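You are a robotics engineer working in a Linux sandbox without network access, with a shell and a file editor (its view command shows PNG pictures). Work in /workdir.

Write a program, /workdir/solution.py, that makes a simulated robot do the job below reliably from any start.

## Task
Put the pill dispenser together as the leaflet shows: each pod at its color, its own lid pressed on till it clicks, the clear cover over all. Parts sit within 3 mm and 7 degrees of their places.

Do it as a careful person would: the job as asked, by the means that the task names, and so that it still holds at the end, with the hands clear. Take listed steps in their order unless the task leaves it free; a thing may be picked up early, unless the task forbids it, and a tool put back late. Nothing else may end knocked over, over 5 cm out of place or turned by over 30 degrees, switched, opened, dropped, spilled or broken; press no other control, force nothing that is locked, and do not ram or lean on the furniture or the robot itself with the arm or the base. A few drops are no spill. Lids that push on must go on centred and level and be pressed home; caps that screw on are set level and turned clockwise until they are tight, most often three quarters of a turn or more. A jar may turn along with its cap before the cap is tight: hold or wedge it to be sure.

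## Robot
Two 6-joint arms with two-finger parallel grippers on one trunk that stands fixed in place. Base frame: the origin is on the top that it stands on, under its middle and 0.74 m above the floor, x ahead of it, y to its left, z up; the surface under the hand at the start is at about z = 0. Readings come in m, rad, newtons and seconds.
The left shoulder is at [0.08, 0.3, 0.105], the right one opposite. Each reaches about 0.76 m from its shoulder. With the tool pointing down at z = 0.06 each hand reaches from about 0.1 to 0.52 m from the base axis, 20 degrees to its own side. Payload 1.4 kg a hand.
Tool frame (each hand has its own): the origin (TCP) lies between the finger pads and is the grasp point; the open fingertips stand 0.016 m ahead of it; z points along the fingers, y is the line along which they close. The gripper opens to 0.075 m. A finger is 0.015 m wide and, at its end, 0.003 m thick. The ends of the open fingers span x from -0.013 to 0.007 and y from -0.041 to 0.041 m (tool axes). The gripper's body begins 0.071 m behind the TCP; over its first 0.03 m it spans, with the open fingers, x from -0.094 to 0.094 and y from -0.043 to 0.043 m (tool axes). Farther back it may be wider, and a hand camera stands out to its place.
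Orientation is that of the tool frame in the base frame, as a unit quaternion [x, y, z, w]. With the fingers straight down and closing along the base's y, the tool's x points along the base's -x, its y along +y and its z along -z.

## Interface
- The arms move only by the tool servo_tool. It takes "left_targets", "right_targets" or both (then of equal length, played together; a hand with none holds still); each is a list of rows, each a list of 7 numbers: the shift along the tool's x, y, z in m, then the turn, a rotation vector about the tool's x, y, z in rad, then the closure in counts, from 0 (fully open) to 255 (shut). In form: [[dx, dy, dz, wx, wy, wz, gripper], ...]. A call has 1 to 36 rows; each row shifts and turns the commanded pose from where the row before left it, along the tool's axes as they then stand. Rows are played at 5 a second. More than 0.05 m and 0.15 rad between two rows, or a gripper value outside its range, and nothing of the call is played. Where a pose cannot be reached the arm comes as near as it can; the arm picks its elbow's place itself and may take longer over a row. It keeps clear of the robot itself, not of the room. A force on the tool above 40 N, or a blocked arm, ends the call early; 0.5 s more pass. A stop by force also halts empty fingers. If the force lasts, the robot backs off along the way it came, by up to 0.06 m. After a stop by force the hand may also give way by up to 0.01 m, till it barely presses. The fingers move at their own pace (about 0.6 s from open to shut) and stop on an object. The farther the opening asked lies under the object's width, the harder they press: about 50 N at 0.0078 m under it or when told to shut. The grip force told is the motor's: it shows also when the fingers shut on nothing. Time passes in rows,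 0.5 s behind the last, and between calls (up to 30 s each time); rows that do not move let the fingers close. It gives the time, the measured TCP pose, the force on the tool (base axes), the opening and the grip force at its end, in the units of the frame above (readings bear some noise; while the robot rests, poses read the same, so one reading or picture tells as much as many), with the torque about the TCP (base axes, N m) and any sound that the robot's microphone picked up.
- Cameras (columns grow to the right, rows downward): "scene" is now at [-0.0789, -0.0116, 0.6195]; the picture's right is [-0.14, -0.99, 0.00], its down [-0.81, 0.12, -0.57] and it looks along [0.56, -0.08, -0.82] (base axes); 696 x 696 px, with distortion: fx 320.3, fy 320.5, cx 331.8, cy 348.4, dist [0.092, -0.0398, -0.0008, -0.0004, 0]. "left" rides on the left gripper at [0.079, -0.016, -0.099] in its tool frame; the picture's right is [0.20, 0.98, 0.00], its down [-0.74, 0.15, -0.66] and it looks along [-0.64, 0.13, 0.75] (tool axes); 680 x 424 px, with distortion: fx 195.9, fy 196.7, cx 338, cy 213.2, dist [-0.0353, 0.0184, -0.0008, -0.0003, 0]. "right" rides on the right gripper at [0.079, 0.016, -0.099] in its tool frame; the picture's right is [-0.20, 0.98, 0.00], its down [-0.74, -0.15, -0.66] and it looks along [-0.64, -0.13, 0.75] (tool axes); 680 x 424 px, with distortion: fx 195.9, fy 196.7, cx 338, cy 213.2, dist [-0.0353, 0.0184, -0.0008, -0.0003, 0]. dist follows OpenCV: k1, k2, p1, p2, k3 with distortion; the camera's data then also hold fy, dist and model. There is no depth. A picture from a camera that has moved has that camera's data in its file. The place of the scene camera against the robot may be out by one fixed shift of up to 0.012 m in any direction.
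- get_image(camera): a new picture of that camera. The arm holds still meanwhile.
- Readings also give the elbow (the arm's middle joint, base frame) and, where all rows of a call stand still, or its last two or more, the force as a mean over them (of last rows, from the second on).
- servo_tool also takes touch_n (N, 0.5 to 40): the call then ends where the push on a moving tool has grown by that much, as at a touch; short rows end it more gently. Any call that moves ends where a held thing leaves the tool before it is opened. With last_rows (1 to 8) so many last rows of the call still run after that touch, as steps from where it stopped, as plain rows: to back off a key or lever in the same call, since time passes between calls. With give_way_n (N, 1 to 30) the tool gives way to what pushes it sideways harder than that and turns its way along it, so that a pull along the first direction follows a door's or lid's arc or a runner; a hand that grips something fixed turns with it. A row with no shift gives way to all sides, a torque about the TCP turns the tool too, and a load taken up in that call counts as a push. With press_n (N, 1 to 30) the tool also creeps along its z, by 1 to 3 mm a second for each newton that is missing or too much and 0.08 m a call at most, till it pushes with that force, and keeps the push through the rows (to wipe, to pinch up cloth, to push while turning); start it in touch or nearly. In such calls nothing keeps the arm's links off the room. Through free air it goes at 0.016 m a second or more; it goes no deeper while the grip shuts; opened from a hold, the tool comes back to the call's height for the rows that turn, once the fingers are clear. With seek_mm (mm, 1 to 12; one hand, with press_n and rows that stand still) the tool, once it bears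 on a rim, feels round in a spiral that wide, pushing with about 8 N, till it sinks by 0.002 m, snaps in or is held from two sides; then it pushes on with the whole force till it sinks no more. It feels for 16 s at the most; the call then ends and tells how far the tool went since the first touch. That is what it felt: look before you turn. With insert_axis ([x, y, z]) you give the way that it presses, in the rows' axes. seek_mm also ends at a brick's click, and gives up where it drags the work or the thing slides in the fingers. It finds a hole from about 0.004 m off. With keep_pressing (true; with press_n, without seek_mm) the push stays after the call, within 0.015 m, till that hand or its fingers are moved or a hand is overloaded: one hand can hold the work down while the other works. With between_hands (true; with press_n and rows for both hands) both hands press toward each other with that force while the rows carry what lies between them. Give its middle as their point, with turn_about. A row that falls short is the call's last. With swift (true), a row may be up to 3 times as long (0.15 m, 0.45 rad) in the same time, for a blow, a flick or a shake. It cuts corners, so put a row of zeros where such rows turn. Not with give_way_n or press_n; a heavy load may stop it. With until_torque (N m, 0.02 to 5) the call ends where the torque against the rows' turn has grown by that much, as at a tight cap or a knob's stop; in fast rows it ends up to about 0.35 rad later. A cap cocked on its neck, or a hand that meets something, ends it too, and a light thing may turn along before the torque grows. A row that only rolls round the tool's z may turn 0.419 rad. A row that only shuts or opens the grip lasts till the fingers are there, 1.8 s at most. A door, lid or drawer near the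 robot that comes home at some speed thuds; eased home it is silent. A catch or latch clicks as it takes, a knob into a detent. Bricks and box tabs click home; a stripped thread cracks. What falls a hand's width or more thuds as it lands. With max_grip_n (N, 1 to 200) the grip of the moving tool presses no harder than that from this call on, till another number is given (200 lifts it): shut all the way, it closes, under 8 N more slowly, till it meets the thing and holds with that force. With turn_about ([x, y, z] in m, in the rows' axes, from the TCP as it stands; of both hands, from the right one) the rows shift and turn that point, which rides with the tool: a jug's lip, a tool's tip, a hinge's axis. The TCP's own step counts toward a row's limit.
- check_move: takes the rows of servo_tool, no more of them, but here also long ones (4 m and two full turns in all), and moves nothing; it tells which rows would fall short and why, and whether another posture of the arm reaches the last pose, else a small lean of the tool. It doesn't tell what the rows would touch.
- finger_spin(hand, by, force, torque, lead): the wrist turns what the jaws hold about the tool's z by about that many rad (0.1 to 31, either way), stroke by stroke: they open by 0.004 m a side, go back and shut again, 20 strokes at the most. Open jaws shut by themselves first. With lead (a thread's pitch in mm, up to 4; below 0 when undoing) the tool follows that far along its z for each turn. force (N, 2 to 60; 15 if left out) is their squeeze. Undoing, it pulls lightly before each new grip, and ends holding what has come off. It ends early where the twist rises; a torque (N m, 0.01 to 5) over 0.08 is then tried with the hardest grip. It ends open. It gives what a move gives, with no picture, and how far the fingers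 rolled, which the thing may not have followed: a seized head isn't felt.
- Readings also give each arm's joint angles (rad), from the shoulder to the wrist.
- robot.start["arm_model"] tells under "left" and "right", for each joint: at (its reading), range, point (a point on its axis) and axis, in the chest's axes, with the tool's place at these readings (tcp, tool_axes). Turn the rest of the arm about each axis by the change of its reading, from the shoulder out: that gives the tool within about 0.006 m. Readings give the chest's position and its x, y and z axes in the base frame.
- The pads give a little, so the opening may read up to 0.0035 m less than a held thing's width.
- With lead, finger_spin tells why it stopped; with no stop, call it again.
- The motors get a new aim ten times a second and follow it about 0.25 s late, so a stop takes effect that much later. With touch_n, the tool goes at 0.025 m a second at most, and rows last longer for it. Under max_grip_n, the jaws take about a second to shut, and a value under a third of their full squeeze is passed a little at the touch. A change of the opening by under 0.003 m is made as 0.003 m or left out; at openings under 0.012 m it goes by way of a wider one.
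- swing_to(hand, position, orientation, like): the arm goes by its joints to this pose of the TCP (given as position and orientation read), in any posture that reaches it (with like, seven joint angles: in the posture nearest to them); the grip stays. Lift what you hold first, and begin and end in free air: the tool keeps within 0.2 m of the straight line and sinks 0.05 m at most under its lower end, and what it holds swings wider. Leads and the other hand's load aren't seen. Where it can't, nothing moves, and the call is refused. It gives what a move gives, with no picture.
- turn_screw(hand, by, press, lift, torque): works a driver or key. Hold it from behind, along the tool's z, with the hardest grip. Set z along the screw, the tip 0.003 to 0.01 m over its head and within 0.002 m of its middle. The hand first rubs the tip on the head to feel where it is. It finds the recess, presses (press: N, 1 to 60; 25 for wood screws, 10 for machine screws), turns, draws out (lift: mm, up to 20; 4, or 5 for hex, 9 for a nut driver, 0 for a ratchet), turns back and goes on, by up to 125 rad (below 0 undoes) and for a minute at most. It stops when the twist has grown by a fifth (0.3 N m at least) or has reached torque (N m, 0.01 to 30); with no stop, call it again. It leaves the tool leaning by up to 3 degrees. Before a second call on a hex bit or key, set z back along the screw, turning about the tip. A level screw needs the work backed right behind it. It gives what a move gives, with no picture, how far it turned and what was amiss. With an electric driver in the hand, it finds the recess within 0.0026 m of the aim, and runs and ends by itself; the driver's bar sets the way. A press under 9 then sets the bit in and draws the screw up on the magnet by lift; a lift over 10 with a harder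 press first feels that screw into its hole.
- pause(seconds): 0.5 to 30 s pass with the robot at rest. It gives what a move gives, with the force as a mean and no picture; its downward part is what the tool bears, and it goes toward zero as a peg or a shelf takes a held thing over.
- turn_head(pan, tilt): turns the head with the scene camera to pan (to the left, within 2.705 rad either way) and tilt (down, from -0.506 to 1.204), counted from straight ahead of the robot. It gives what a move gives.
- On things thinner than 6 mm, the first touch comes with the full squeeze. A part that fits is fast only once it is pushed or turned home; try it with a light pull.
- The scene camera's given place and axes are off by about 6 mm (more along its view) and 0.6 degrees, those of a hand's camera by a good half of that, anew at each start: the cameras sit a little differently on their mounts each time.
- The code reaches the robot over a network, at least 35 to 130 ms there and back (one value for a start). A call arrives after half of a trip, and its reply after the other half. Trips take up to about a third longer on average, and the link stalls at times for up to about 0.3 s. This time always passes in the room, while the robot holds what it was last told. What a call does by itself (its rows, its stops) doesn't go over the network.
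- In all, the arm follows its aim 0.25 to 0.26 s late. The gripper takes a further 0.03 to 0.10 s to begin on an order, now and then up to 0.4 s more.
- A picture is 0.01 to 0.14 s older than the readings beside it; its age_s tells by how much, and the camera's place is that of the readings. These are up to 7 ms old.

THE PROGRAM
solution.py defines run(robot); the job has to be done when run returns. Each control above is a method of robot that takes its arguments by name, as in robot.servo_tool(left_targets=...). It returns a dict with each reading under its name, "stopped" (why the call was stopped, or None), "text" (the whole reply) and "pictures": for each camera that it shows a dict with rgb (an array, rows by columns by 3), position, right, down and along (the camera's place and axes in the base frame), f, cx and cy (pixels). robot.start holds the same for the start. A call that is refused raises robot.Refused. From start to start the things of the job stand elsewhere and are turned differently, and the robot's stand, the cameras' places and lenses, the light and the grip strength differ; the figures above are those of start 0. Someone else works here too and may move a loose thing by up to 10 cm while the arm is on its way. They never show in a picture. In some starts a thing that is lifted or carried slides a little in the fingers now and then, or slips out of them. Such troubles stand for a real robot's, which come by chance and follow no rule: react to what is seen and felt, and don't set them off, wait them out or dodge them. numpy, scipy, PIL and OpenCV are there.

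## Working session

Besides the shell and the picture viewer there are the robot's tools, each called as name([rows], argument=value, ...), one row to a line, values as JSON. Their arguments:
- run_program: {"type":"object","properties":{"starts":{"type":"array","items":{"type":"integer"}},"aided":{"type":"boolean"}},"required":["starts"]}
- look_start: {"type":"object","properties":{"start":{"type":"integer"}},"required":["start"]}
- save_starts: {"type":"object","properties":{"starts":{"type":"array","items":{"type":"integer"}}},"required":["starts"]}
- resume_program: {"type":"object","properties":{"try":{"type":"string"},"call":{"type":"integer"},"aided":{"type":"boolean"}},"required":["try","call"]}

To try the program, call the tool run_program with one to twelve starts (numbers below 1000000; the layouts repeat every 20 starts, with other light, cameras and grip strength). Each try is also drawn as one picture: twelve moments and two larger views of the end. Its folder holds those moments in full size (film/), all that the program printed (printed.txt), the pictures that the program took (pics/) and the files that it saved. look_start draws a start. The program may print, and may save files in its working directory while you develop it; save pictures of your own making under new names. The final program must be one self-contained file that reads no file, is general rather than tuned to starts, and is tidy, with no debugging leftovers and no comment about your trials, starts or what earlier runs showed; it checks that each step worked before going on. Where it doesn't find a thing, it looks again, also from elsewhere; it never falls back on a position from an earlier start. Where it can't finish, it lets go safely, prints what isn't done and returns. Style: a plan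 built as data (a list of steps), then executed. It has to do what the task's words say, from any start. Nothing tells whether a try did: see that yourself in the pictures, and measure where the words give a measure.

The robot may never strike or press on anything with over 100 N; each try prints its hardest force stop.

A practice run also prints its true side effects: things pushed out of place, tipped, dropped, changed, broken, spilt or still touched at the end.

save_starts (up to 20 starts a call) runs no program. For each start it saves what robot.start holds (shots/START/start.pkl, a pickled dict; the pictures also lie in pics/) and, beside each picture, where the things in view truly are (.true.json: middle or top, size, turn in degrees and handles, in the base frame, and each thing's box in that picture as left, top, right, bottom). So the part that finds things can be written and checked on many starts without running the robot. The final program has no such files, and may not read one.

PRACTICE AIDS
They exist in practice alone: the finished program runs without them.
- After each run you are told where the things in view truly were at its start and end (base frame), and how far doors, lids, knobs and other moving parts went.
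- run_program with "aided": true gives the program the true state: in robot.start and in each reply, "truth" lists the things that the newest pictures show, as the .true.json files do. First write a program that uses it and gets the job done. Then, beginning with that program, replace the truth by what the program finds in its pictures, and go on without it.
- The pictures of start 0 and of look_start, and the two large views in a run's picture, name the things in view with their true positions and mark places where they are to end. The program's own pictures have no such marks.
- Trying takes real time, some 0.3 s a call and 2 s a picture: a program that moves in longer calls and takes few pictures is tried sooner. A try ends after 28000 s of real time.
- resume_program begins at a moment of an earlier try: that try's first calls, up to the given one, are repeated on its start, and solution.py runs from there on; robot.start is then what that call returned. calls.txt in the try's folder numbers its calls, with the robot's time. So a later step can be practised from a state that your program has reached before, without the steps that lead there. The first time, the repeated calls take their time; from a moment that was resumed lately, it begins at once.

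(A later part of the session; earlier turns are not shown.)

```bash
cd /workdir && cat src/c_vision.py
```

```text
# ---------------------------------------------------------------- pictures

def camera_pose(picture):
    """The camera's pose as the robot reports it."""
    axes = np.array([picture["right"], picture["down"], picture["along"]]).T
    return pose(picture["position"], Rotation.from_matrix(axes).as_rotvec())


def sample(image, pixels, method=cv2.INTER_LINEAR):
    """The image's values at a 2-D array of pixel positions."""
    return cv2.remap(image, pixels.astype(np.float32), None, method,
                     borderMode=cv2.BORDER_REPLICATE)


def hull_of(pixels):
    return cv2.convexHull(np.asarray(pixels, np.float32))[:, 0]


class View:
    """A picture, the best estimate of its camera's pose, and which pixels show the room."""

    def __init__(self, picture, camera, white_balance=1.0):
        self.camera = camera
        self.focal = np.array([picture["f"], picture.get("fy", picture["f"])])
        self.centre = np.array([picture["cx"], picture["cy"]])
        self.distortion = np.array(picture.get("dist", np.zeros(5)), float)
        self.rgb = cv2.GaussianBlur(np.asarray(picture["rgb"], np.float32), (0, 0), 0.6)
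        self.clipped = self.rgb[..., 0] > 248
        self.rgb *= np.float32(white_balance)
        self.purities = {}
        self.gray = self.rgb.mean(2)
        self.hue, self.saturation, self.value = cv2.split(
            cv2.cvtColor(self.rgb, cv2.COLOR_RGB2HSV))
        self.saturation *= self.value / (self.value + 8)
        self.clear = np.zeros_like(self.gray)
        self.clear[3:-3, 3:-3] = 1

    def project(self, points):
        local = carry(inv(self.camera), points)
        depth = np.maximum(local[..., 2], 1e-3)
        x, y = local[..., 0] / depth, local[..., 1] / depth
        k1, k2, p1, p2, k3 = self.distortion
        r2 = np.minimum(x * x + y * y, 1.3 * ((self.centre / self.focal) ** 2).sum())
        gain = 1 + r2 * (k1 + r2 * (k2 + r2 * k3)) + np.clip(2 * (p1 * y + p2 * x), -0.1, 0.1)
        return np.stack([x * gain + p2 * r2, y * gain + p1 * r2], -1) * self.focal + self.centre

    def on_level(self, pixel, height):
        """The point at this height that the pixel shows, or None."""
        flat = cv2.undistortPoints(((pixel - self.centre) / self.focal).reshape(1, 1, 2),
                                   np.eye(3), self.distortion).ravel()
        ray, eye = self.camera[:3, :3] @ np.r_[flat, 1], self.camera[:3, 3]
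        return eye + ray * (height - eye[2]) / ray[2] if ray[2] < -0.1 else None

    def mask_gripper(self, fingers, tool):
        """Mark the fingers, and the gripper's body behind them, as not showing the room."""
        hand = np.zeros(self.gray.shape, np.uint8)
        lines = self.project(carry(tool, fingers.outlines))
        roots = lines[:, (0, -1)].reshape(-1, 2)
        body = np.concatenate([roots + step for step in ((0, 0), (-40, 20), (40, 20), (0, 400))])
        for points in (*lines, body):
            cv2.fillConvexPoly(hand, cv2.convexHull(np.round(points).astype(np.int32)), 1)
        self.clear[cv2.dilate(hand, np.ones((5, 5), np.uint8)) > 0] = 0

    def outline(self, shape, place):
        """The convex outline of a shape in the picture."""
        return hull_of(np.clip(self.project(carry(place, shape.corners)), -5e3, 5e3))

    def without(self, things):
        """Which pixels show the room, but none of these things."""
        clear = self.clear.copy()
        for shape, place in things:
            if carry(inv(self.camera) @ place, shape.corners)[:, 2].min() > 0:
                cv2.fillConvexPoly(clear, np.round(self.outline(shape, place)).astype(np.int32), 0)
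        return clear

    def purity(self, color):
        """For each pixel, how strongly it has this color (0 to 1)."""
        if color not in self.purities:
            warm = HUES[color] < 60
            off = wrap(self.hue - HUES[color], 360)
            # Overexposure clips the red channel first, which pushes warm hues toward yellow.
            off -= np.clip(off, 0, warm * (4 if color == "red" else 16) * self.clipped)
            self.purities[color] = self.saturation * np.exp(-(off / (13 if warm else 30)) ** 4)
        return self.purities[color]


@dataclass
class Match:
    """A fitted pose, its covariance (own frame), and the share and number of edge points found."""
    pose: np.ndarray
    covariance: np.ndarray
    share: float
    count: int


def visible_edges(view, shape, place, others):
    """The shape's edge points in view: points, pixels, outward normals in the picture, kinds."""
    eye = view.camera[:3, 3]
    point, along, outward, kind = shape.edges_from(carry(inv(place), eye))
    world = carry(place, point)
    pixel = view.project(world)
    normal = unit(view.project(carry(place, point + along * 1e-4)) - pixel)[:, ::-1] * (-1, 1)
    outside = view.project(carry(place, point + outward * 1e-4)) - pixel
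    normal *= np.sign((outside * normal).sum(1))[:, None]
    keep = sample(view.clear, pixel[None])[0] > 0.99 if len(point) else np.zeros(0, bool)
    for other, other_place in others:
        back = inv(other_place)
        keep &= ~other.hides(carry(back, eye), carry(back, world), 0.7 * MM)
    return point[keep], pixel[keep], normal[keep], kind[keep]


def edge_strength(view, pixel, normal, kind, reach, purity):
    """How much the picture looks like each edge at offsets of up to `reach` along its normal."""
    offsets = np.arange(-reach - 2, reach + 2.1, 0.5)
    line = pixel[:, None] + normal[:, None] * offsets[:, None]
    rgb = sample(view.rgb, line, cv2.INTER_CUBIC)
    fall = rgb[:, 3:-5] - rgb[:, 5:-3]
    strength = fall.mean(2)
    strength[kind == DARK] *= -1
    strength[kind == LABEL] = -fall.min(2)[kind == LABEL]
    if purity is not None:
        pure = sample(purity, line)
        gate = np.clip((pure[:, :-8] - pure[:, 8:] - 0.05) / 0.1, 0, 1)
        chroma = norm(fall - fall.mean(2, keepdims=True), axis=2)
        strength[kind == COLORED] = (1.5 * chroma * gate)[kind == COLORED]
        strength *= pure[:, :-8] > 0.12
    return offsets[4:-4], np.maximum(strength, 0)


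def fit(view, shape, expected, sigma, color=None, others=(), reach=6, start=None):
    """Match a shape's edges to the picture, within about `sigma` of the expected pose."""
    place = expected if start is None else start
    purity = view.purity(color) if color else None
    prior = np.diag(1 / np.r_[sigma, 0.25] ** 2)  # the last unknown: how much outlines swell, px
    for span in (reach, max(reach // 2, 3), 3, 2, 2):
        point, pixel, normal, kind = visible_edges(view, shape, place, others)
        if len(point) < 12:
            return Match(expected, np.diag(sigma ** 2), 0.0, 0)
        moved = view.project(carry(place @ twist(np.eye(6) * 1e-5), point)) - pixel
        slope = np.c_[(moved * normal).sum(2).T / 1e-5, kind < CREASE]
        offsets, strength = edge_strength(view, pixel, normal, kind, span, purity)
        drift = np.r_[untwist(inv(expected) @ place), 0]
        if span > 3:
            place = place @ twist(coarse_step(slope, offsets, strength, prior, drift))
            continue
        offset, found = edge_peaks(offsets, strength)
        step = np.zeros(7)
        for _ in range(6):
            miss = offset - slope @ step
            weighted = slope.T * (2 * found / (1 + (miss / (0.3 * span)) ** 2))
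            covariance = inv(weighted @ slope + prior)
            step = covariance @ (weighted @ offset - prior @ drift)
        place = place @ twist(step)
    good = (found > 0.3) & (abs(miss) < 0.9)
    return Match(place, covariance[:6, :6], good.mean(), int(good.sum()))


def coarse_step(slope, offsets, strength, prior, drift):
    """The change of pose that lays the most edge points on edges, found by sampling."""
    span, rows = offsets[-1], np.arange(len(slope))
    root = np.linalg.cholesky(inv(slope.T @ slope / len(slope) * (4 / span) ** 2 + prior))
    votes = (strength / (strength + 10)).astype(np.float32)
    best = np.zeros((1, 7))
    for scale in (1, 0.6, 0.35, 0.2, 0.1):
        soft = cv2.GaussianBlur(votes, (0, 1), 0.5 + 0.3 * span * scale)
        soft[:, (0, -1)] = 0
        steps = best[RANDOM.integers(len(best), size=800)]
        steps = np.concatenate([best, steps + scale * RANDOM.normal(size=(800, 7)) @ root.T])
        index = np.clip(np.round((steps @ slope.T + span) * 2), 0, len(offsets) - 1).astype(int)
        cost = ((steps + drift) @ prior * (steps + drift)).sum(1)
        best = steps[np.argsort(0.3 * cost - soft[rows, index].sum(1))[:10]]
    return best[0]


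def edge_peaks(offsets, strength):
    """Where each edge point's strongest edge lies, and how far it can be trusted (0 to 1)."""
    rows, peak = np.arange(len(strength)), strength.argmax(1)
    inner = np.clip(peak, 1, len(offsets) - 2)
    before, top, after = (strength[rows, inner + k] for k in (-1, 0, 1))
    between = np.clip(0.5 * (before - after) / np.minimum(before - 2 * top + after, -1e-6), -1, 1)
    return offsets[inner] + 0.5 * between, (peak == inner) * np.clip((top - 1.5) / 6, 0, 1)


def drift(before, after, shape, place):
    """How many pixels a held part has moved between two pictures, and how alike it looks (to 1)."""
    mask = np.zeros(before.gray.shape, np.float32)
    cv2.fillConvexPoly(mask, np.round(before.outline(shape, place)).astype(np.int32), 1)
    mask = cv2.erode(mask * before.clear, np.ones((7, 7)))
    first, second = (np.tanh(8 * np.log((view.gray + 8) / (cv2.GaussianBlur(view.gray, (0, 0), 1.8) + 8)))
                     for view in (before, after))
    x, y, width, height = cv2.boundingRect(mask.astype(np.uint8))
    reach, window = 14, np.s_[y:y + height, x:x + width]
    around = np.pad(second, reach)[y:y + height + 2 * reach, x:x + width + 2 * reach]
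    likeness = cv2.matchTemplate(around, first[window], cv2.TM_CCOEFF_NORMED, mask=mask[window])
    fine = cv2.resize(np.nan_to_num(likeness), None, fx=5, fy=5, interpolation=cv2.INTER_CUBIC)
    _, best, _, spot = cv2.minMaxLoc(fine)
    return (np.array(spot) - 2) / 5 - reach, best


# ---------------------------------------------------------------- finding things

def border(half_x, half_y, z, count):
    """Points along the sides of a rectangle in mm, `count` on each long side."""
    long_sides = [(x, y, z) for x in np.linspace(-120, 120, count) for y in (-half_y, half_y)]
    ends = [(x, y, z) for x in (-half_x, half_x) for y in np.linspace(-22, 22, count // 2)]
    return np.array(long_sides + ends) * MM


LABEL_POINTS = np.array([(35 * k + x, y, 12.3) for k in range(-3, 4)
                         for x in (-12.5, 0, 12.5) for y in (-34, -27)]) * MM


def holder_score(view):
    """A function that rates poses of the holder: a light plate with a row of colored labels."""
    light = np.log(cv2.GaussianBlur(view.value, (0, 0), 1.5) + 10)
    chroma = cv2.GaussianBlur(view.saturation * view.value, (0, 0), 1.0)
    inside, outside = border(127, 33, 12, 12), border(144, 52, 6, 12)

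    def score(poses):
        def contrast(image, first, second, scale):
            first, second = view.project(carry(poses, first)), view.project(carry(poses, second))
            seen = sample(view.clear, first) * sample(view.clear, second)
            votes = np.tanh((sample(image, first) - sample(image, second)) / scale) * seen
            return votes.sum(1) / np.maximum(seen.sum(1), 0.7 * seen.shape[1])

        return (contrast(light, inside, outside, 0.4)
                + contrast(chroma, LABEL_POINTS, LABEL_POINTS + (0, 10 * MM, 4 * MM), 50))

    return score


def cover_score(view, others, widths):
    """A function that rates poses of the cover, whose top shows as a faint, light blue veil."""
    soft = np.log(cv2.GaussianBlur(view.rgb, (0, 0), 0.6) + 10)
    blue = cv2.GaussianBlur(soft[..., 2] - soft[..., 0], (0, 0), 1.0)
    veil = soft[..., 1:].mean(2) + 2 * blue
    clear = cv2.erode(view.without(others) * (view.saturation < 0.35), np.ones((5, 5)))
    inside, outside = (np.concatenate([border(127 + way * w, 28 + way * w, 40, 24) for w in widths])
                       for way in (-1, 1))
    sides = np.eye(4)[np.tile([0, 1] * 24 + [2] * 12 + [3] * 12, len(widths))]

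    def score(poses):
        first, second = view.project(carry(poses, inside)), view.project(carry(poses, outside))
        seen = sample(clear, first) * sample(clear, second)
        votes = np.maximum(np.tanh((sample(veil, first) - sample(veil, second)) / 0.06), -0.2)
        votes += np.clip(sample(blue, first) / 0.05, -1, 0)
        return ((votes * seen) @ sides / np.maximum(seen @ sides, 0.4 * sides.sum(0))).mean(1)

    return score


def fit_cover(view, expected, sigma, others):
    """The cover's pose within about `sigma` of the expected one, and its score (to 1)."""
    veil = cover_score(view, others, (0.8, 2, 4.5))

    def score(poses):
        shifts = (inv(expected) @ poses)[:, :3, 3] / (sigma[:3] + 1e-6)
        return veil(poses) - 0.004 * (shifts ** 2).sum(1)

    return search(score, scatter(np.tile(expected, (3000, 1, 1)), sigma), sigma / 3)


def label_votes(view, holder):
    """How strongly each of the holder's labels, from its -x end on, shows each color."""
    pixels = view.project(carry(holder, LABEL_POINTS)).reshape(7, -1, 2)
    return np.array([sample(view.purity(color) * view.clear, pixels).mean(1) for color in COLORS]).T


def reading_direction(view, lid, day):
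    """Above zero if the day's name reads along the lid's x, below zero if against it."""
    def centred(ink):
        moments = cv2.moments(ink)
        mass = moments["m00"] + 1e-9
        middle = np.array([moments["m10"], moments["m01"]]) / mass
        size = np.sqrt(np.array([moments["mu20"], moments["mu02"]]) / mass)
        grid = np.dstack(np.meshgrid(np.linspace(-2, 2, 48), np.linspace(-2, 2, 20)))
        ink = cv2.GaussianBlur(sample(ink, middle + size * grid), (0, 0), 0.8)
        return unit((ink - ink.mean()).ravel())

    spots = np.dstack([*np.meshgrid(np.arange(-13, 13, 0.25), np.arange(8, -8, -0.25), [11])]) * MM
    rgb = sample(view.rgb, view.project(carry(lid, spots)))
    ink = abs((rgb - np.median(rgb, axis=(0, 1))).mean(2))
    ink = np.clip(2 * ink / (np.percentile(ink, 95) + 1) - 0.7, 0, 1).astype(np.float32)
    drawn = cv2.putText(np.zeros((80, 180), np.uint8), day, (10, 60), cv2.FONT_HERSHEY_SIMPLEX, 2, 255, 8)
    seen, drawn = centred(ink), centred(drawn.astype(np.float32))
    return seen @ (drawn - drawn[::-1])


def white_balance(view, holder):
    """The channel gains that turn the mat round the holder its own cool gray."""
    pixels = view.project(carry(holder, border(150, 60, 0, 40)))[None]
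    mat = np.median(sample(view.rgb, pixels)[sample(view.clear, pixels) > 0.99], axis=0)
    return np.clip(np.array([0.96, 1.0, 1.01]) * mat[1] / mat, 0.75, 1.35)


def centroid(hull):
    moments = cv2.moments(hull)
    return np.array([moments["m10"], moments["m01"]]) / max(moments["m00"], 1e-9)


def color_patches(view, color):
    """Convex outlines of the picture's patches of this color."""
    purity, patches = view.purity(color) * view.clear, []
    for level in (0.24, 0.36, 0.5):
        mask = cv2.morphologyEx((purity > level).astype(np.uint8), cv2.MORPH_CLOSE, np.ones((3, 3)))
        for contour in cv2.findContours(mask, cv2.RETR_EXTERNAL, cv2.CHAIN_APPROX_SIMPLE)[0]:
            if cv2.contourArea(contour) < 50:
                continue
            hull = hull_of(contour)
            if all(overlap(hull, other) < 0.85 for other in patches):
                patches.append(hull)
    return patches


def overlap(first, second):
    """Intersection over union of two convex outlines."""
    both = np.concatenate([first, second])
    low, scale = both.min(0), 63 / max(np.ptp(both, axis=0).max(), 1)
    masks = np.zeros((2, 64, 64), np.uint8)
    for mask, hull in zip(masks, (first, second)):
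        cv2.fillConvexPoly(mask, np.round((hull - low) * scale).astype(np.int32), 1)
    return masks.all(0).sum() / masks.any(0).sum()


def poses_for_patch(view, patch, shape, ground, lying=np.eye(4)):
    """Poses of the shape on the ground that would show as this patch, the likeliest first."""
    centred = lying @ pose(-shape.middle)
    height = ground - carry(centred, shape.corners)[:, 2].min()
    middle = centroid(patch)
    place = view.on_level(middle, height)
    if place is None:
        return []
    rated = []
    for yaw in np.arange(0, 2 * np.pi if abs(lying[2, 2]) < 0.5 else np.pi, 15 * DEG):
        hull = view.outline(shape, upright(place, yaw) @ centred)
        if not 0.4 < cv2.contourArea(patch) / cv2.contourArea(hull) < 1.7:
            continue
        shift = middle - centroid(hull)
        better = view.on_level(middle + shift, height)
        if better is not None:
            rated.append((overlap(patch, hull + shift), upright(better, yaw) @ centred))
    return [guess for value, guess in sorted(rated, key=lambda r: -r[0]) if value > 0.5]


def color_agreement(view, shape, place, color, others=()):
    """How well the shape at this pose is filled with its color and not surrounded by it (to 1)."""
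    mask = np.zeros(view.gray.shape, np.uint8)
    cv2.fillConvexPoly(mask, np.round(view.outline(shape, place)).astype(np.int32), 1)
    clear = (view.without(others) > 0).astype(np.uint8)
    ring = cv2.dilate(mask, np.ones((11, 11))) - cv2.dilate(mask, np.ones((5, 5)))
    purity = view.purity(color)
    inside, around = purity[(mask & clear) > 0], purity[(ring & clear) > 0]
    if len(inside) < 30 or not len(around):
        return 0.0
    level = max(0.2, 0.6 * np.median(inside))
    return (inside > level).mean() - (around > level).mean()


def top_agreement(view, shape, place):
    """How well the top looks plain (a lid) or hollow (a pod), whichever the shape is (to 1)."""
    spots = np.array(list(product(np.linspace(-12, 12, 9), (-18, -15, -12, -9, 9, 12, 15, 18),
                                  [shape.bounds[1, 2] / MM]))) * MM
    light = np.log(sample(view.value, view.project(carry(place, spots))[None])[0] + 1)
    shading = spots @ np.linalg.lstsq(spots, light, rcond=None)[0]
    plain = np.clip((0.33 - np.ptp(np.percentile(light - shading, (15, 85)))) / 0.18, 0, 1)
    return 0.4 + 0.6 * (plain if shape is LID else 1 - plain)


def rating(view, shape, match, color, others=()):
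    """How sure it is that the match shows this very part (to 1)."""
    value = match.share * color_agreement(view, shape, match.pose, color, others)
    return value * (top_agreement(view, shape, match.pose) if tilt_of(match.pose) < 0.6 else 0.8)


def find_parts(view, shape, color, ground, wanted, sigma, lying=np.eye(4)):
    """Rated matches of a pod or lid to the picture's patches whose place passes `wanted`."""
    found = []
    for patch in color_patches(view, color):
        guesses = [g for g in poses_for_patch(view, patch, shape, ground, lying) if wanted(g)]
        for guess in guesses[:4:3]:
            match = fit(view, shape, guess, sigma, color, reach=4)
            found.append((rating(view, shape, match, color), match))
    return sorted(found, key=lambda rated: -rated[0])
```

```bash
cd /workdir && cat src/d_arm.py
```

```text
# ---------------------------------------------------------------- the arms

JOINTS = [0, 1, 3, 4, 5, 6]  # the third of the seven readings is a dummy
FULL_OPENING = 0.075
FINGERTIP = 0.017  # how far the fingertips stand ahead of the TCP
FINGERS_DOWN = pose(turn=(0, np.pi, 0))
HALF_TURN = pose(turn=(0, 0, np.pi))
TRAVEL_HEIGHT = 0.10  # of the TCP above the mat


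def angle_about(axis, first, second):
    return np.arctan2(axis @ np.cross(first, second),
                      first @ second - (first @ axis) * (second @ axis))


class Chain:
    """An arm's kinematics: a turntable, three parallel joints, a sideways wrist and a roll."""

    def __init__(self, model, chest):
        self.home, self.limits = np.array(model["at"])[JOINTS], np.array(model["range"])[JOINTS]
        self.points = np.array(model["point"])[JOINTS] + chest
        self.axes = unit(np.array(model["axis"])[JOINTS])
        self.home_tool = pose(np.add(model["tcp"], chest),
                              Rotation.from_matrix(np.transpose(model["tool_axes"])).as_rotvec())
        self.base = self.points[0] * (1, 1, 0)
        wrist = self.points[5] + self.axes[5] * (self.axes[5] @ (self.points[4] - self.points[5]))
        self.wrist = carry(inv(self.home_tool), wrist)
        self.outward = np.cross(self.axes[1], (0, 0, 1))
        joints = np.array([*self.points[1:4], wrist]) - self.base
        in_plane = joints @ self.outward + 1j * joints[:, 2]
        self.shoulder, self.links = in_plane[0], np.diff(in_plane)

    def frames(self, joints):
        turns = pose(turn=self.axes * (joints - self.home)[:, None])
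        turns[:, :3, 3] = self.points - np.einsum("nij,nj->ni", turns[:, :3, :3], self.points)
        for k in range(1, 6):
            turns[k] = turns[k - 1] @ turns[k]
        return turns

    def forward(self, joints):
        return self.frames(joints)[-1] @ self.home_tool

    def jacobian(self, joints, point=(0, 0, 0)):
        """Shift and turn of a point of the tool, in base axes, for each joint's turn."""
        frames = self.frames(joints)
        axes = np.einsum("nij,nj->ni", frames[:, :3, :3], self.axes)
        pivots = np.einsum("nij,nj->ni", frames[:, :3, :3], self.points) + frames[:, :3, 3]
        return np.c_[np.cross(axes, carry(frames[-1] @ self.home_tool, point) - pivots), axes].T

    def levers(self, joints):
        """How far the wrist hangs out beyond each of the three parallel joints."""
        links = self.links * np.exp(-1j * np.cumsum((joints - self.home)[1:4]))
        return np.cumsum(links.real[::-1])[::-1]

    def inverse(self, tool):
        """The joint angles for a pose, whatever their limits, or None if it lies too far out."""
        wrist = carry(tool, self.wrist) - self.base
        swivel = angle_about(self.axes[0], self.outward, wrist)
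        turn = (pose(turn=-swivel * self.axes[0]) @ tool)[:3, :3] @ self.home_tool[:3, :3].T
        pitch_axis, side_axis, roll_axis = self.axes[3:]
        pitch = angle_about(pitch_axis, roll_axis, turn @ roll_axis)
        roll = angle_about(roll_axis, turn.T @ pitch_axis, pitch_axis)
        side = np.arcsin(pitch_axis @ turn @ roll_axis) - np.arcsin(pitch_axis @ roll_axis)
        side *= np.sign(pitch_axis @ np.cross(side_axis, roll_axis))
        upper, fore, last = self.links
        goal = norm(wrist[:2]) + 1j * wrist[2] - last * np.exp(-1j * pitch) - self.shoulder
        cosine = (abs(goal) ** 2 + abs(upper) ** 2 - abs(fore) ** 2) / (2 * abs(goal * upper))
        if abs(cosine) > 1:
            return None
        elbow = goal * abs(upper / goal) * np.exp(1j * np.arccos(cosine))
        bends = np.diff([0, -np.angle(elbow / upper), -np.angle((goal - elbow) / fore), pitch])
        return self.home + np.r_[swivel, wrap(bends), side, roll]


class Arm:
    """One arm with its gripper and camera. Its poses are true ones, as far as they are known."""

    def __init__(self, robot, side):
        self.robot, self.side = robot, side
        self.sign = 1 if side == "left" else -1
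        self.chain = Chain(robot.start["arm_model"][side], robot.start["chest position"])
        self.errors = np.zeros(12)  # joint offsets (6), sag of three joints (3), base shift (3)
        self.trim = np.eye(4)  # what the last sight of the holder adds to these errors
        self.white_balance = 1.0
        self.closure = 0
        self.parked = False
        self.partner = None
        self.sounds = ""
        self.read(robot.start)
        self.aim = self.joints.copy()  # the commanded joint angles
        self.mount = (inv(self.chain.forward(self.joints))
                      @ camera_pose(robot.start["pictures"][side]))

    def read(self, reply):
        joints = np.array(reply[f"{self.side}_joint angles"])[JOINTS]
        rounding = reply[f"{self.side}_position"] - self.chain.forward(joints)[:3, 3]
        self.joints = joints + np.linalg.pinv(self.chain.jacobian(joints)[:3]) @ rounding
        self.opening = reply[f"{self.side}_opening"]
        self.force = np.array(reply[f"{self.side}_ft_force"])
        self.sounds += str(reply.get("heard", ""))

    def deflection(self, joints, errors):
        return errors[:6] + np.r_[0, errors[6:9] * self.chain.levers(joints), 0, 0]

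    def modelled_tool(self, joints, errors):
        return pose(errors[9:]) @ self.chain.forward(joints + self.deflection(joints, errors))

    def tool(self, joints=None):
        return self.trim @ self.modelled_tool(self.joints if joints is None else joints, self.errors)

    def solve(self, tool, margin=0.01):
        """The joint readings that give this pose, or None if they come too near their limits."""
        target = inv(self.trim) @ tool
        target[:3, 3] -= self.errors[9:]
        true = self.chain.inverse(target)
        if true is None:
            return None
        joints = true - self.deflection(true - self.errors[:6], self.errors)
        low, high = self.chain.limits.T
        return joints if np.all((joints > low + margin) & (joints < high - margin)) else None

    def solve_leaning(self, tool):
        """The joint readings for this place, with the tool leaning outward as far as it must."""
        axis = np.cross(unit((tool[:3, 3] - self.chain.base) * (1, 1, 0)), (0, 0, 1))
        for lean in np.arange(0, 0.9, 0.02):
            joints = self.solve(tool @ pose(turn=tool[:3, :3].T @ axis * lean), -np.inf)
            if joints is not None:
                allowed = np.clip(joints, *(self.chain.limits + (0.015, -0.015)).T)
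                if np.allclose(joints[:5], allowed[:5]):
                    return allowed
        raise Trouble(f"the {self.side} arm cannot reach {tool[:3, 3].round(2)}")

    def polar(self, bearing, radius, height, yaw=0.0, pitch=0.0):
        """A pose of the tool, given from this arm's base."""
        return (upright(self.chain.base, bearing) @ upright((radius, 0, height), yaw)
                @ FINGERS_DOWN @ pose(turn=(0, -pitch, 0)))

    def rows(self, waypoints, speed):
        """Servo rows that lead through joint waypoints, at most `speed` metres a row."""
        rows, joints, last = [], self.aim, self.chain.forward(self.aim)
        for goal in waypoints:
            motion = np.array([self.chain.jacobian(at) @ (goal - joints) for at in (joints, goal)])
            count = max(norm(motion[:, :3], axis=1).max() / speed,
                        norm(motion[:, 3:], axis=1).max() / 0.13, 1)
            for between in np.linspace(joints, goal, int(np.ceil(count)) + 1)[1:]:
                here = self.chain.forward(between)
                rows.append([*map(float, untwist(inv(last) @ here)), self.closure])
                last = here
            joints = goal
        return rows

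    def play(self, waypoints, speed=0.035, rest=1):
        """Move through joint waypoints, then stand still for `rest` rows."""
        waypoints = [np.clip(w, *(self.chain.limits + (0.004, -0.004)).T) for w in waypoints]
        rows = self.rows(waypoints + waypoints[-1:] * rest, speed)
        for first in range(0, len(rows), 36):
            reply = self.robot.servo_tool(**{f"{self.side}_targets": rows[first:first + 36]})
            self.read(reply)
            if reply["stopped"] or "out of reach" in reply["text"]:
                for arm in (self, self.partner):  # a stop resets the commanded poses
                    arm.read(reply)
                    arm.aim = arm.joints.copy()
                raise Trouble(reply["stopped"] or f"the {self.side} arm fell short")
        self.aim = waypoints[-1]

    def move(self, *tools, speed=0.015, rest=1):
        self.play([self.solve_leaning(tool) for tool in tools], speed, rest)

    def lag(self, point=(0, 0, FINGERTIP)):
        """The way from where a point of the tool is to where it is commanded to be."""
        return carry(self.tool(self.aim), point) - carry(self.tool(), point)

    def shifted(self, joints, shift):
        """The joint angles that shift the tool from this posture without turning it."""
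        return self.solve_leaning(pose(shift) @ self.tool(joints))

    def sideways(self):
        """The direction in which the turntable moves the tool toward the other arm."""
        return self.sign * unit(np.cross(self.tool()[:3, 3] - self.chain.base, UP))

    def route(self, tool, floor):
        """Joint waypoints that go up to the height `floor`, across, and down to a pose."""
        def lifted(joints, share=1.0):
            place = self.tool(joints)
            rise = floor - place[2, 3]
            return self.solve_leaning(raised(place, share * rise)) if rise > 0 else joints

        goal = self.solve_leaning(tool)
        first, last = lifted(self.aim), lifted(goal)
        across = np.linspace(first, last, 2 + int(abs(last - first)[1:4].max() / 0.4))
        return [lifted(self.aim, 0.4), *map(lifted, across), lifted(goal, 0.4), goal]

    def can_follow(self, waypoints):
        """Whether the robot finds this way clear of its own body."""
        rows = self.rows(waypoints, 0.035)
        poses = [np.eye(4)]
        for row in rows:
            poses.append(poses[-1] @ twist(np.array(row[:6])))
        poses = [poses[int(k)] for k in np.linspace(0, len(rows), min(len(rows), 24) + 1)]
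        rows = [[*map(float, untwist(inv(a) @ b)), self.closure] for a, b in zip(poses, poses[1:])]
        reply = self.robot.check_move(**{f"{self.side}_targets": rows})
        if "every row is in reach" not in reply["text"]:
            note("CHECK", reply["text"])
        return "every row is in reach" in reply["text"]

    def set_opening(self, opening):
        """Choose the opening for the moves to come."""
        self.closure = int(round(255 * (1 - np.clip(opening / FULL_OPENING, 0, 1))))

    def grip(self, opening):
        self.set_opening(opening)
        self.play([self.aim], rest=2)

    def look(self, mask=True):
        reply = self.robot.get_image(camera=self.side)
        self.sounds += str(reply.get("heard", ""))
        view = View(reply["pictures"][self.side], self.tool() @ self.mount, self.white_balance)
        if mask:
            view.mask_gripper(Fingers(self.sign, self.opening), self.tool())
        return view

    def find_mount(self):
        """Find where the camera really sits from how it sees the fingers."""
        view, fingers = self.look(mask=False), Fingers(self.sign, self.opening)
        fingers.outlines = carry(inv(self.mount), fingers.outlines)
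        match = fit(view, fingers, view.camera, spread(4, 4, 4, 0.3, 0.3, 0.3), reach=20)
        if match.share > 0.6:
            self.mount = self.mount @ inv(match.pose) @ view.camera
        return match.share > 0.6


class Calibration:
    """A Kalman filter that learns both arms' errors and the holder's place from sights of it."""

    ARM_SIGMA = np.r_[[0.03] * 6, [0.04] * 3, [0.002] * 3]
    BACKLASH = 0.004

    def __init__(self, arms, holder):
        self.arms = arms
        self.state = np.r_[np.zeros(24), holder[:3, 3], yaw_of(holder)]
        self.covariance = np.diag(np.r_[self.ARM_SIGMA, self.ARM_SIGMA, 0.01, 0.01, 0.005, 0.02] ** 2)

    @property
    def holder(self):
        return upright(self.state[24:27], self.state[27])

    def holder_moved(self, holder):
        for index, value in zip((24, 25, 27), (*holder[:2, 3], yaw_of(holder))):
            self.state[index] = value
            self.covariance[index] = self.covariance[:, index] = 0
            self.covariance[index, index] = 0.02 ** 2

    def update(self, arm, view, match):
        """Take in a sight of the holder; set the arm's trim and the view's camera to agree."""
        seen = inv(view.camera) @ match.pose
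        first = 12 * self.arms.index(arm)

        def miss(state):
            camera = arm.modelled_tool(arm.joints, state[first:first + 12]) @ arm.mount
            return untwist(inv(upright(state[24:27], state[27])) @ camera @ seen)

        self.covariance[(24, 25, 27), (24, 25, 27)] += (0.3 * MM) ** 2
        state = self.state
        for _ in range(3):
            now = miss(state)
            slope = np.array([miss(state + step) - now for step in np.eye(28) * 1e-5]).T / 1e-5
            play = slope[:, first:first + 6] * self.BACKLASH
            doubt = slope @ self.covariance @ slope.T + 9 * match.covariance + play @ play.T
            gain = self.covariance @ slope.T @ inv(doubt)
            state = self.state - gain @ (now + slope @ (self.state - state))
        self.state = state
        self.covariance -= gain @ doubt @ gain.T
        for each, errors in zip(self.arms, state[:24].reshape(2, 12)):
            each.errors = errors
        view.camera = self.holder @ inv(seen)
        arm.trim = view.camera @ inv(arm.modelled_tool(arm.joints, arm.errors) @ arm.mount)
```

```bash
cd /workdir && cat src/e_bench.py src/f_plan.py
```

```text
# ---------------------------------------------------------------- knowing where things are

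@dataclass(eq=False)
class Part:
    name: str
    shape: Shape
    color: str = None
    pose: np.ndarray = None  # where it lies loose, if that is known
    last_seen: np.ndarray = None  # where to begin looking for it otherwise
    askew: bool = False  # it lies on an edge of something, so it has to be set down level first
    laid_level: bool = False
    oriented: bool = False  # the pose tells which way round the name on a lid reads
    seated: bool = False


SEAT_HEIGHT = {POD: POCKET_FLOOR, LID: POCKET_FLOOR + 22 * MM, COVER: POCKET_FLOOR}
TIP_HEIGHT = {POD: 11 * MM, LID: 2.5 * MM, COVER: 22 * MM}  # of the fingertips on a held part


class Bench:
    """The arms, the holder and the parts, and the ways of finding them."""

    def __init__(self, robot):
        self.robot = robot
        self.arms = [Arm(robot, "left"), Arm(robot, "right")]
        self.arms[0].partner, self.arms[1].partner = self.arms[::-1]
        self.pods = {color: Part(f"{color} pod", POD, color) for color in COLORS}
        self.lids = {color: Part(f"{color} lid", LID, color) for color in COLORS}
        self.cover = Part("cover", COVER)
        self.parts = [*self.pods.values(), *self.lids.values(), self.cover]
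        self.votes = np.zeros((7, 7))
        self.scene_balance, self.scene_trim = 1.0, np.eye(4)
        self.calibration = self.order = self.scene = self.leaflet = None

    @property
    def holder(self):
        return self.calibration.holder

    @property
    def ground(self):
        return self.holder[2, 3] if self.calibration else 0.0

    def seat(self, part):
        """The pose in which a part is to end."""
        x = (self.order.index(part.color) - 3) * POCKET_PITCH if part.color else 0.0
        return self.holder @ pose((x, POCKET_Y, SEAT_HEIGHT[part.shape]))

    def solids(self, *without):
        """Shapes and poses of the parts whose places are known."""
        return [(part.shape, self.seat(part) if part.seated else part.pose) for part in self.parts
                if part not in without and (part.seated or part.pose is not None)]

    def opaque(self, *without):
        return self.solids(self.cover, *without)

    def room(self, points, *without):
        """How far each point lies from the nearest known thing."""
        things = self.solids(*without) + [(HOLDER, self.holder), (LEAFLET, self.leaflet)]
        return np.min([shape.distance(carry(inv(place), points)) for shape, place in things], 0)

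    def travel(self, arm, tool, height=TRAVEL_HEIGHT):
        arm.parked = False
        arm.play(arm.route(tool, self.ground + height))

    def park(self, arm):
        self.travel(arm, arm.polar(arm.sign * 0.6, 0.19, 0.14, pitch=0.1))
        arm.parked = True

    def make_way_for(self, worker):
        for arm in self.arms:
            if arm is not worker and not arm.parked:
                self.park(arm)

    def look_from_head(self):
        picture = self.robot.get_image(camera="scene")["pictures"]["scene"]
        return View(picture, self.scene_trim @ camera_pose(picture), self.scene_balance)

    def holder_from_head(self, view):
        grid = np.array(list(product(np.arange(0.12, 0.58, 0.015), np.arange(-0.46, 0.47, 0.02),
                                     [self.ground], [0], [0], np.arange(-160, -19, 8) * DEG)))
        guess, _ = search(holder_score(view), twist(grid), spread(10, 6, 0, 0, 0, 4))
        return fit(view, HOLDER, guess, spread(8, 8, 5, 0.2, 0.2, 3), reach=4)

    def sight_holder(self, arm, view, held=()):
        """Match the holder in a hand's picture and set the arm's pose right by it."""
        others = self.opaque() + list(held)
        match = fit(view, HOLDER, self.holder, spread(4, 4, 4, 1.5, 1.5, 1.5), None, others, 8)
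        if match.share < 0.6:
            tool = arm.tool()
            swayed = scatter(np.tile(tool, (6000, 1, 1)), spread(10, 10, 8, 3, 3, 2))
            guess, _ = search(holder_score(view), swayed @ inv(tool) @ self.holder,
                              spread(4, 4, 4, 2, 2, 1))
            match = max((fit(view, HOLDER, guess, spread(8, 8, 8, 5, 4, 3), None, others, reach)
                         for reach in (8, 12, 16)), key=lambda m: m.share)
            match = fit(view, HOLDER, match.pose, spread(8, 8, 8, 5, 4, 3), None, others, 5)
        note("holder", arm.side, match.share, match.count, inv(self.holder) @ match.pose)
        if match.share < 0.5 or match.count < 60:
            return False
        self.calibration.update(arm, view, match)
        return True

    def calibrate(self, arm):
        """Look at the holder from several postures, to learn the arm's errors."""
        to_holder = self.holder[:2, 3] - arm.chain.base[:2]
        bearing, radius = np.arctan2(to_holder[1], to_holder[0]), min(norm(to_holder) - 0.03, 0.38)
        facing = np.clip(wrap(yaw_of(self.holder) + np.pi / 2 - bearing), -0.9, 0.9)
        along = facing - np.copysign(1.4, facing)
        sights = 0
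        for reach, yaw, pitch in ((radius, facing, 0), (radius, along, 0), (0.2, facing, 0.1),
                                  (radius - 0.06, (facing + along) / 2, 0.25)):
            self.travel(arm, arm.polar(bearing, reach, self.ground + TRAVEL_HEIGHT, yaw, pitch))
            view = arm.look()
            if self.sight_holder(arm, view):
                sights += 1
                if sights == 1:
                    arm.white_balance = white_balance(view, self.holder)
                self.votes += label_votes(view, self.holder)
        note("errors", arm.errors * 1e3, self.holder)
        return sights >= 2

    def on_bench(self, place):
        """Whether a loose part may lie there: within reach, and short of the leaflet."""
        local = carry(inv(self.holder), place[:3, 3])
        near = min(norm((place[:3, 3] - arm.chain.base)[:2]) for arm in self.arms) < 0.62
        on_labels = abs(local[0]) < 0.13 and -0.05 < local[1] < -0.015
        return near and place[0, 3] > -0.1 and local[1] < 0.25 and not on_labels

    def take_stock(self, view, sigma, parts):
        """Note the places of those of these pods and lids that the picture shows."""
        for color in COLORS:
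            pair = [part for part in (self.pods[color], self.lids[color]) if not part.seated]
            if not set(pair) & set(parts):
                continue
            finds = [(value, part, match.pose) for part in pair for value, match
                     in find_parts(view, part.shape, color, self.ground, self.on_bench, sigma)]
            taken = [self.seat(self.pods[color])] if self.pods[color].seated else []
            for value, part, place in sorted(finds, key=lambda find: -find[0]):
                if value > 0.3 and part in pair and all(apart(place, t) > 0.02 for t in taken):
                    pair.remove(part)
                    taken.append(place)
                    if part in parts:
                        part.pose, part.oriented = place, False

    def find_cover(self, view):
        """Note the cover's place, if the head camera's picture shows it."""
        grid = np.array(list(product(np.arange(-0.14, 0.141, 0.008), np.arange(0.05, 0.24, 0.006),
                                     [0], [0], [0], np.arange(-60, 61, 4) * DEG)))
        score = cover_score(view, self.opaque() + [(HOLDER, self.holder)], (3, 6))
        place, value = search(score, self.holder @ twist(grid), spread(4, 3, 0, 0, 0, 2))
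        note("cover from head", value, place)
        self.cover.pose = place if value > 0.5 else None

    def hunt(self, part):
        """Look for a part whose place is not known."""
        self.make_way_for(None)
        for _ in range(1):
            view = self.look_from_head()
            if part is self.cover:
                self.find_cover(view)
            else:
                self.take_stock(view, spread(10, 10, 2, 3, 3, 15), [part])
            if part.pose is not None:
                return
        raise Trouble("it is nowhere to be seen")

    def sight_part(self, arm, part):
        """Find a loose part with the hand's camera, at or near its last known place."""
        view, expected = arm.look(), part.pose
        if part is self.cover:
            place, value = fit_cover(view, level(expected), spread(8, 6, 1, 0, 0, 3),
                                     self.opaque() + [(HOLDER, self.holder)])
        else:
            place, value = self.match_part(view, part)
        note("sight", part.name, value, place, "ASKEW" * part.askew)
        if value < 0.3:
            part.last_seen, part.pose = expected, None
            raise Trouble("it is no longer where it was")
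        forward = place[:3, 0] @ expected[:3, 0]
        if part.shape is LID and not part.oriented and apart(place, arm.tool()) < 0.09:
            forward, part.oriented = reading_direction(view, place, DAYS[part.color]), True
            note("reads", forward)
        part.pose = place if forward > 0 else place @ HALF_TURN

    def match_part(self, view, part):
        """The best pose of a pod or lid near its last known place, and its rating."""
        def near(guess):
            return apart(guess, part.pose) < 0.14 and self.on_bench(guess)

        if self.pods[part.color].seated:
            view.clear = view.without([(POD, self.seat(self.pods[part.color]))])
        finds = find_parts(view, part.shape, part.color, part.pose[2, 3], near,
                           spread(10, 10, 4, 0.3, 0.3, 15))
        if not finds:
            return None, 0.0
        value, flat = finds[0]
        free = fit(view, part.shape, flat.pose, spread(4, 4, 3, 8, 8, 5), part.color)
        part.askew = bool(not part.laid_level and free.share > flat.share + 0.08
                          and tilt_of(free.pose) > 6 * DEG)
        if part.askew:
            return free.pose, rating(view, part.shape, free, part.color)
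        return level(flat.pose), value

    def check_seated(self, arm, part):
        """Look whether a part that was just let go sits on its seat."""
        view = arm.look()
        self.sight_holder(arm, view, [] if part is self.cover else [(part.shape, self.seat(part))])
        seat = self.seat(part)
        if part is self.cover:
            place, value = fit_cover(view, seat, spread(3, 3, 3, 1, 1, 1), self.opaque())
        else:
            shape = CLOSED_POD if part.shape is LID else POD
            match = fit(view, shape, seat, spread(3, 3, 4, 5, 5, 4), part.color,
                        self.opaque(self.pods[part.color]) + [(HOLDER, self.holder)])
            place, value = match.pose, match.share
        note("seated?", part.name, value, inv(seat) @ place, truth_of(part))
        part.seated = True

    def survey(self):
        for arm in self.arms:
            arm.find_mount()
            self.park(arm)
        view = self.look_from_head()
        holder = self.holder_from_head(view).pose
        self.scene_balance = white_balance(view, holder)
        self.calibration = Calibration(self.arms, holder)
        for arm in self.arms[::-1]:
            self.calibrate(arm)
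            self.park(arm)
        self.scene = self.look_from_head()
        self.order = [COLORS[k] for k in linear_sum_assignment(-self.votes)[1]]
        note(self.order == COLORS, np.diag(self.votes) * 10)
        self.scene_trim = self.holder @ inv(upright(holder[:3, 3], yaw_of(holder)))
        self.scene.camera = self.scene_trim @ self.scene.camera
        self.take_stock(self.scene, spread(10, 10, 2, 3, 3, 15), self.parts)
        self.find_cover(self.scene)
        self.leaflet = self.holder



# ---------------------------------------------------------------- choosing grasps and ways

PITCHES = (-0.3, -0.15, 0, 0.08, 0.16, 0.24, 0.32, 0.4, 0.5, 0.6, 0.7)
RELAY_COST = 1.0  # of setting a part down on the way, against the costs of awkward grasps


@dataclass
class Grasp:
    arm: Arm
    tool: np.ndarray  # the tool's pose in the part's frame
    width: float
    opening: float
    pitch: float
    lengthwise: bool  # whether the fingers stay clear of the neighbours at the part's seat
    cost: float


def grasp_pose(shape, quarter, pitch, offset):
    """The tool's pose on an upright part, leaning by `pitch` about the line along which it closes."""
    tool = FINGERS_DOWN @ pose(turn=(0, -pitch, 0)) @ pose((1 * MM, 0, 5 * MM - FINGERTIP))
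    lowest = carry(tool, hand_points(0)[:16])[:, 2].min()
    return (upright((0, 0, TIP_HEIGHT[shape] - lowest), quarter * np.pi / 2)
            @ pose((-offset, 0, 0)) @ tool)


def strain(arm, tool):
    """A cost for how near its limits the arm comes at and just above a pose; infinite past them."""
    postures = [arm.solve(raised(tool, height)) for height in (0, 0.02)]
    if any(joints is None for joints in postures):
        return np.inf
    margin = abs(np.array(postures)[..., None] - arm.chain.limits).min((0, 2))
    return 0.5 * np.clip(1 - margin / (0.1, 0.1, 0.1, 0.06, 0.1, 0.2), 0, 1).sum()


class Planner:
    """Chooses which arm takes a part how, and whether it is set down on the way to its seat."""

    def __init__(self, bench):
        self.bench = bench

    def grasps(self, part, place):
        """The ways to grasp the part where it stands at `place`, the best first."""
        found = []
        # The cover is taken toward one end, so that the hand's camera sees that end.
        offsets = (0.055, 0.07, 0.085) if part.shape is COVER else (0,)
        for arm, quarter, pitch, offset in product(self.bench.arms, range(4), PITCHES, offsets):
            width = np.ptp(part.shape.bounds, axis=0)[1 - quarter % 2]
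            tool = grasp_pose(part.shape, quarter, pitch, offset)
            cost = abs(pitch) + 12 * (offset - offsets[0])
            cost += strain(arm, place @ tool) if width < FULL_OPENING else np.inf
            if cost == np.inf:
                continue
            options = []
            for spare, extra in ((0.019, 0), (0.013, 0.05), (0.009, 0.2)):
                room = self.bench.room(carry(place @ tool, hand_points(width + spare)), part).min()
                options.append((extra + 2.5 * max(0, 1 - room / 0.007) ** 2, width + spare))
            extra, opening = min(options)
            found.append(Grasp(arm, tool, width, opening, pitch, quarter % 2 == 0, cost + extra))
        return sorted(found, key=lambda grasp: grasp.cost)

    def seats(self, part):
        seat = self.bench.seat(part)
        return [seat] if part.oriented else [seat, seat @ HALF_TURN]

    def may_go_to(self, part, seat):
        return not part.askew and any(s[:3, 0] @ seat[:3, 0] > 0 for s in self.seats(part))

    @staticmethod
    def seating_cost(grasp, seat):
        if not grasp.lengthwise:
            return np.inf
        lean = abs(grasp.pitch)
        return strain(grasp.arm, seat @ grasp.tool) + lean + 8 * max(0, lean - 0.32)

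    def free_spots(self, part):
        """Places where a part can be set down, as (cost, point): plain, and clear of all else."""
        bench, scene = self.bench, self.bench.scene
        points = carry(bench.holder, list(product(np.arange(-0.36, 0.37, 0.03),
                                                  np.arange(-0.255, 0.12, 0.03), [0])))
        soft = cv2.GaussianBlur(np.log(scene.gray + 10), (0, 0), 1)
        rough = cv2.morphologyEx(soft, cv2.MORPH_GRADIENT, np.ones((3, 3))) + 1 - scene.clear
        disc = [(x, y, 0) for x, y in product(np.arange(-0.028, 0.03, 0.004), repeat=2)
                if np.hypot(x, y) < 0.029]
        roughness = sample(rough, scene.project(points[:, None] + disc)).max(1)
        room = bench.room(points, part)
        costs = 4 * np.maximum(roughness - 0.08, 0) + 15 * np.maximum(0.06 - room, 0)
        return [(cost, point) for cost, point, free in zip(costs, points, room) if free > 0.035]

    def stopover(self, part, arm, tool, start, onward=None):
        """The best pose to set down a part that is held by `tool`, for an onward grasp if given."""
        goal = self.bench.seat(part)[:3, 3] if onward else start[:3, 3]
        holds = [(arm, tool)] + ([(onward.arm, onward.tool)] if onward else [])
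        spots = [(cost + norm(point - start[:3, 3]) + norm(point - goal), point)
                 for cost, point in self.free_spots(part)
                 if all(0.16 < norm(point - a.chain.base) < 0.42 for a, _ in holds) and point[0] > 0.1]
        best, lowest = None, np.inf
        for base, point in sorted(spots, key=lambda spot: spot[0])[:12]:
            for turn in np.arange(0, 360, 30) * DEG:
                place = upright(point, yaw_of(start) + turn)
                cost = base + 0.02 * abs(wrap(turn)) + sum(strain(a, place @ t) for a, t in holds)
                if cost < lowest:
                    points = np.concatenate([carry(place @ t, hand_points(0.06)) for _, t in holds])
                    cost += 2.5 * max(0, 1 - self.bench.room(points, part).min() / 0.012)
                if cost < lowest:
                    best, lowest = place, cost
        return best

    def moves(self, part, whim):
        """Yield (grasp, goal, whether that is the seat), the best first; `whim` shuffles them."""
        start = level(part.pose)
        picks, options = self.grasps(part, start), []
        for grasp, seat in product(picks, () if part.askew else self.seats(part)):
            turn = abs(wrap(yaw_of(seat) - yaw_of(start))) * (1 if part.shape is COVER else 0.03)
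            options.append((grasp.cost + self.seating_cost(grasp, seat) + turn, grasp, seat, None))
        for seat in self.seats(part) if part.shape is not COVER else ():
            ends = [(self.seating_cost(g, seat), g) for g in self.grasps(part, seat)]
            for (cost, onward), grasp in product(sorted(ends, key=lambda e: e[0])[:1], picks[:12]):
                options.append((grasp.cost + cost + RELAY_COST, grasp, seat, onward))
        luck = {id(grasp): whim * RANDOM.random() for grasp in picks}
        for cost, grasp, seat, onward in sorted(options, key=lambda o: o[0] + luck[id(o[1])]):
            if cost < np.inf:
                goal = self.stopover(part, grasp.arm, grasp.tool, start, onward) if onward else seat
                if goal is not None:
                    yield grasp, goal, onward is None
```

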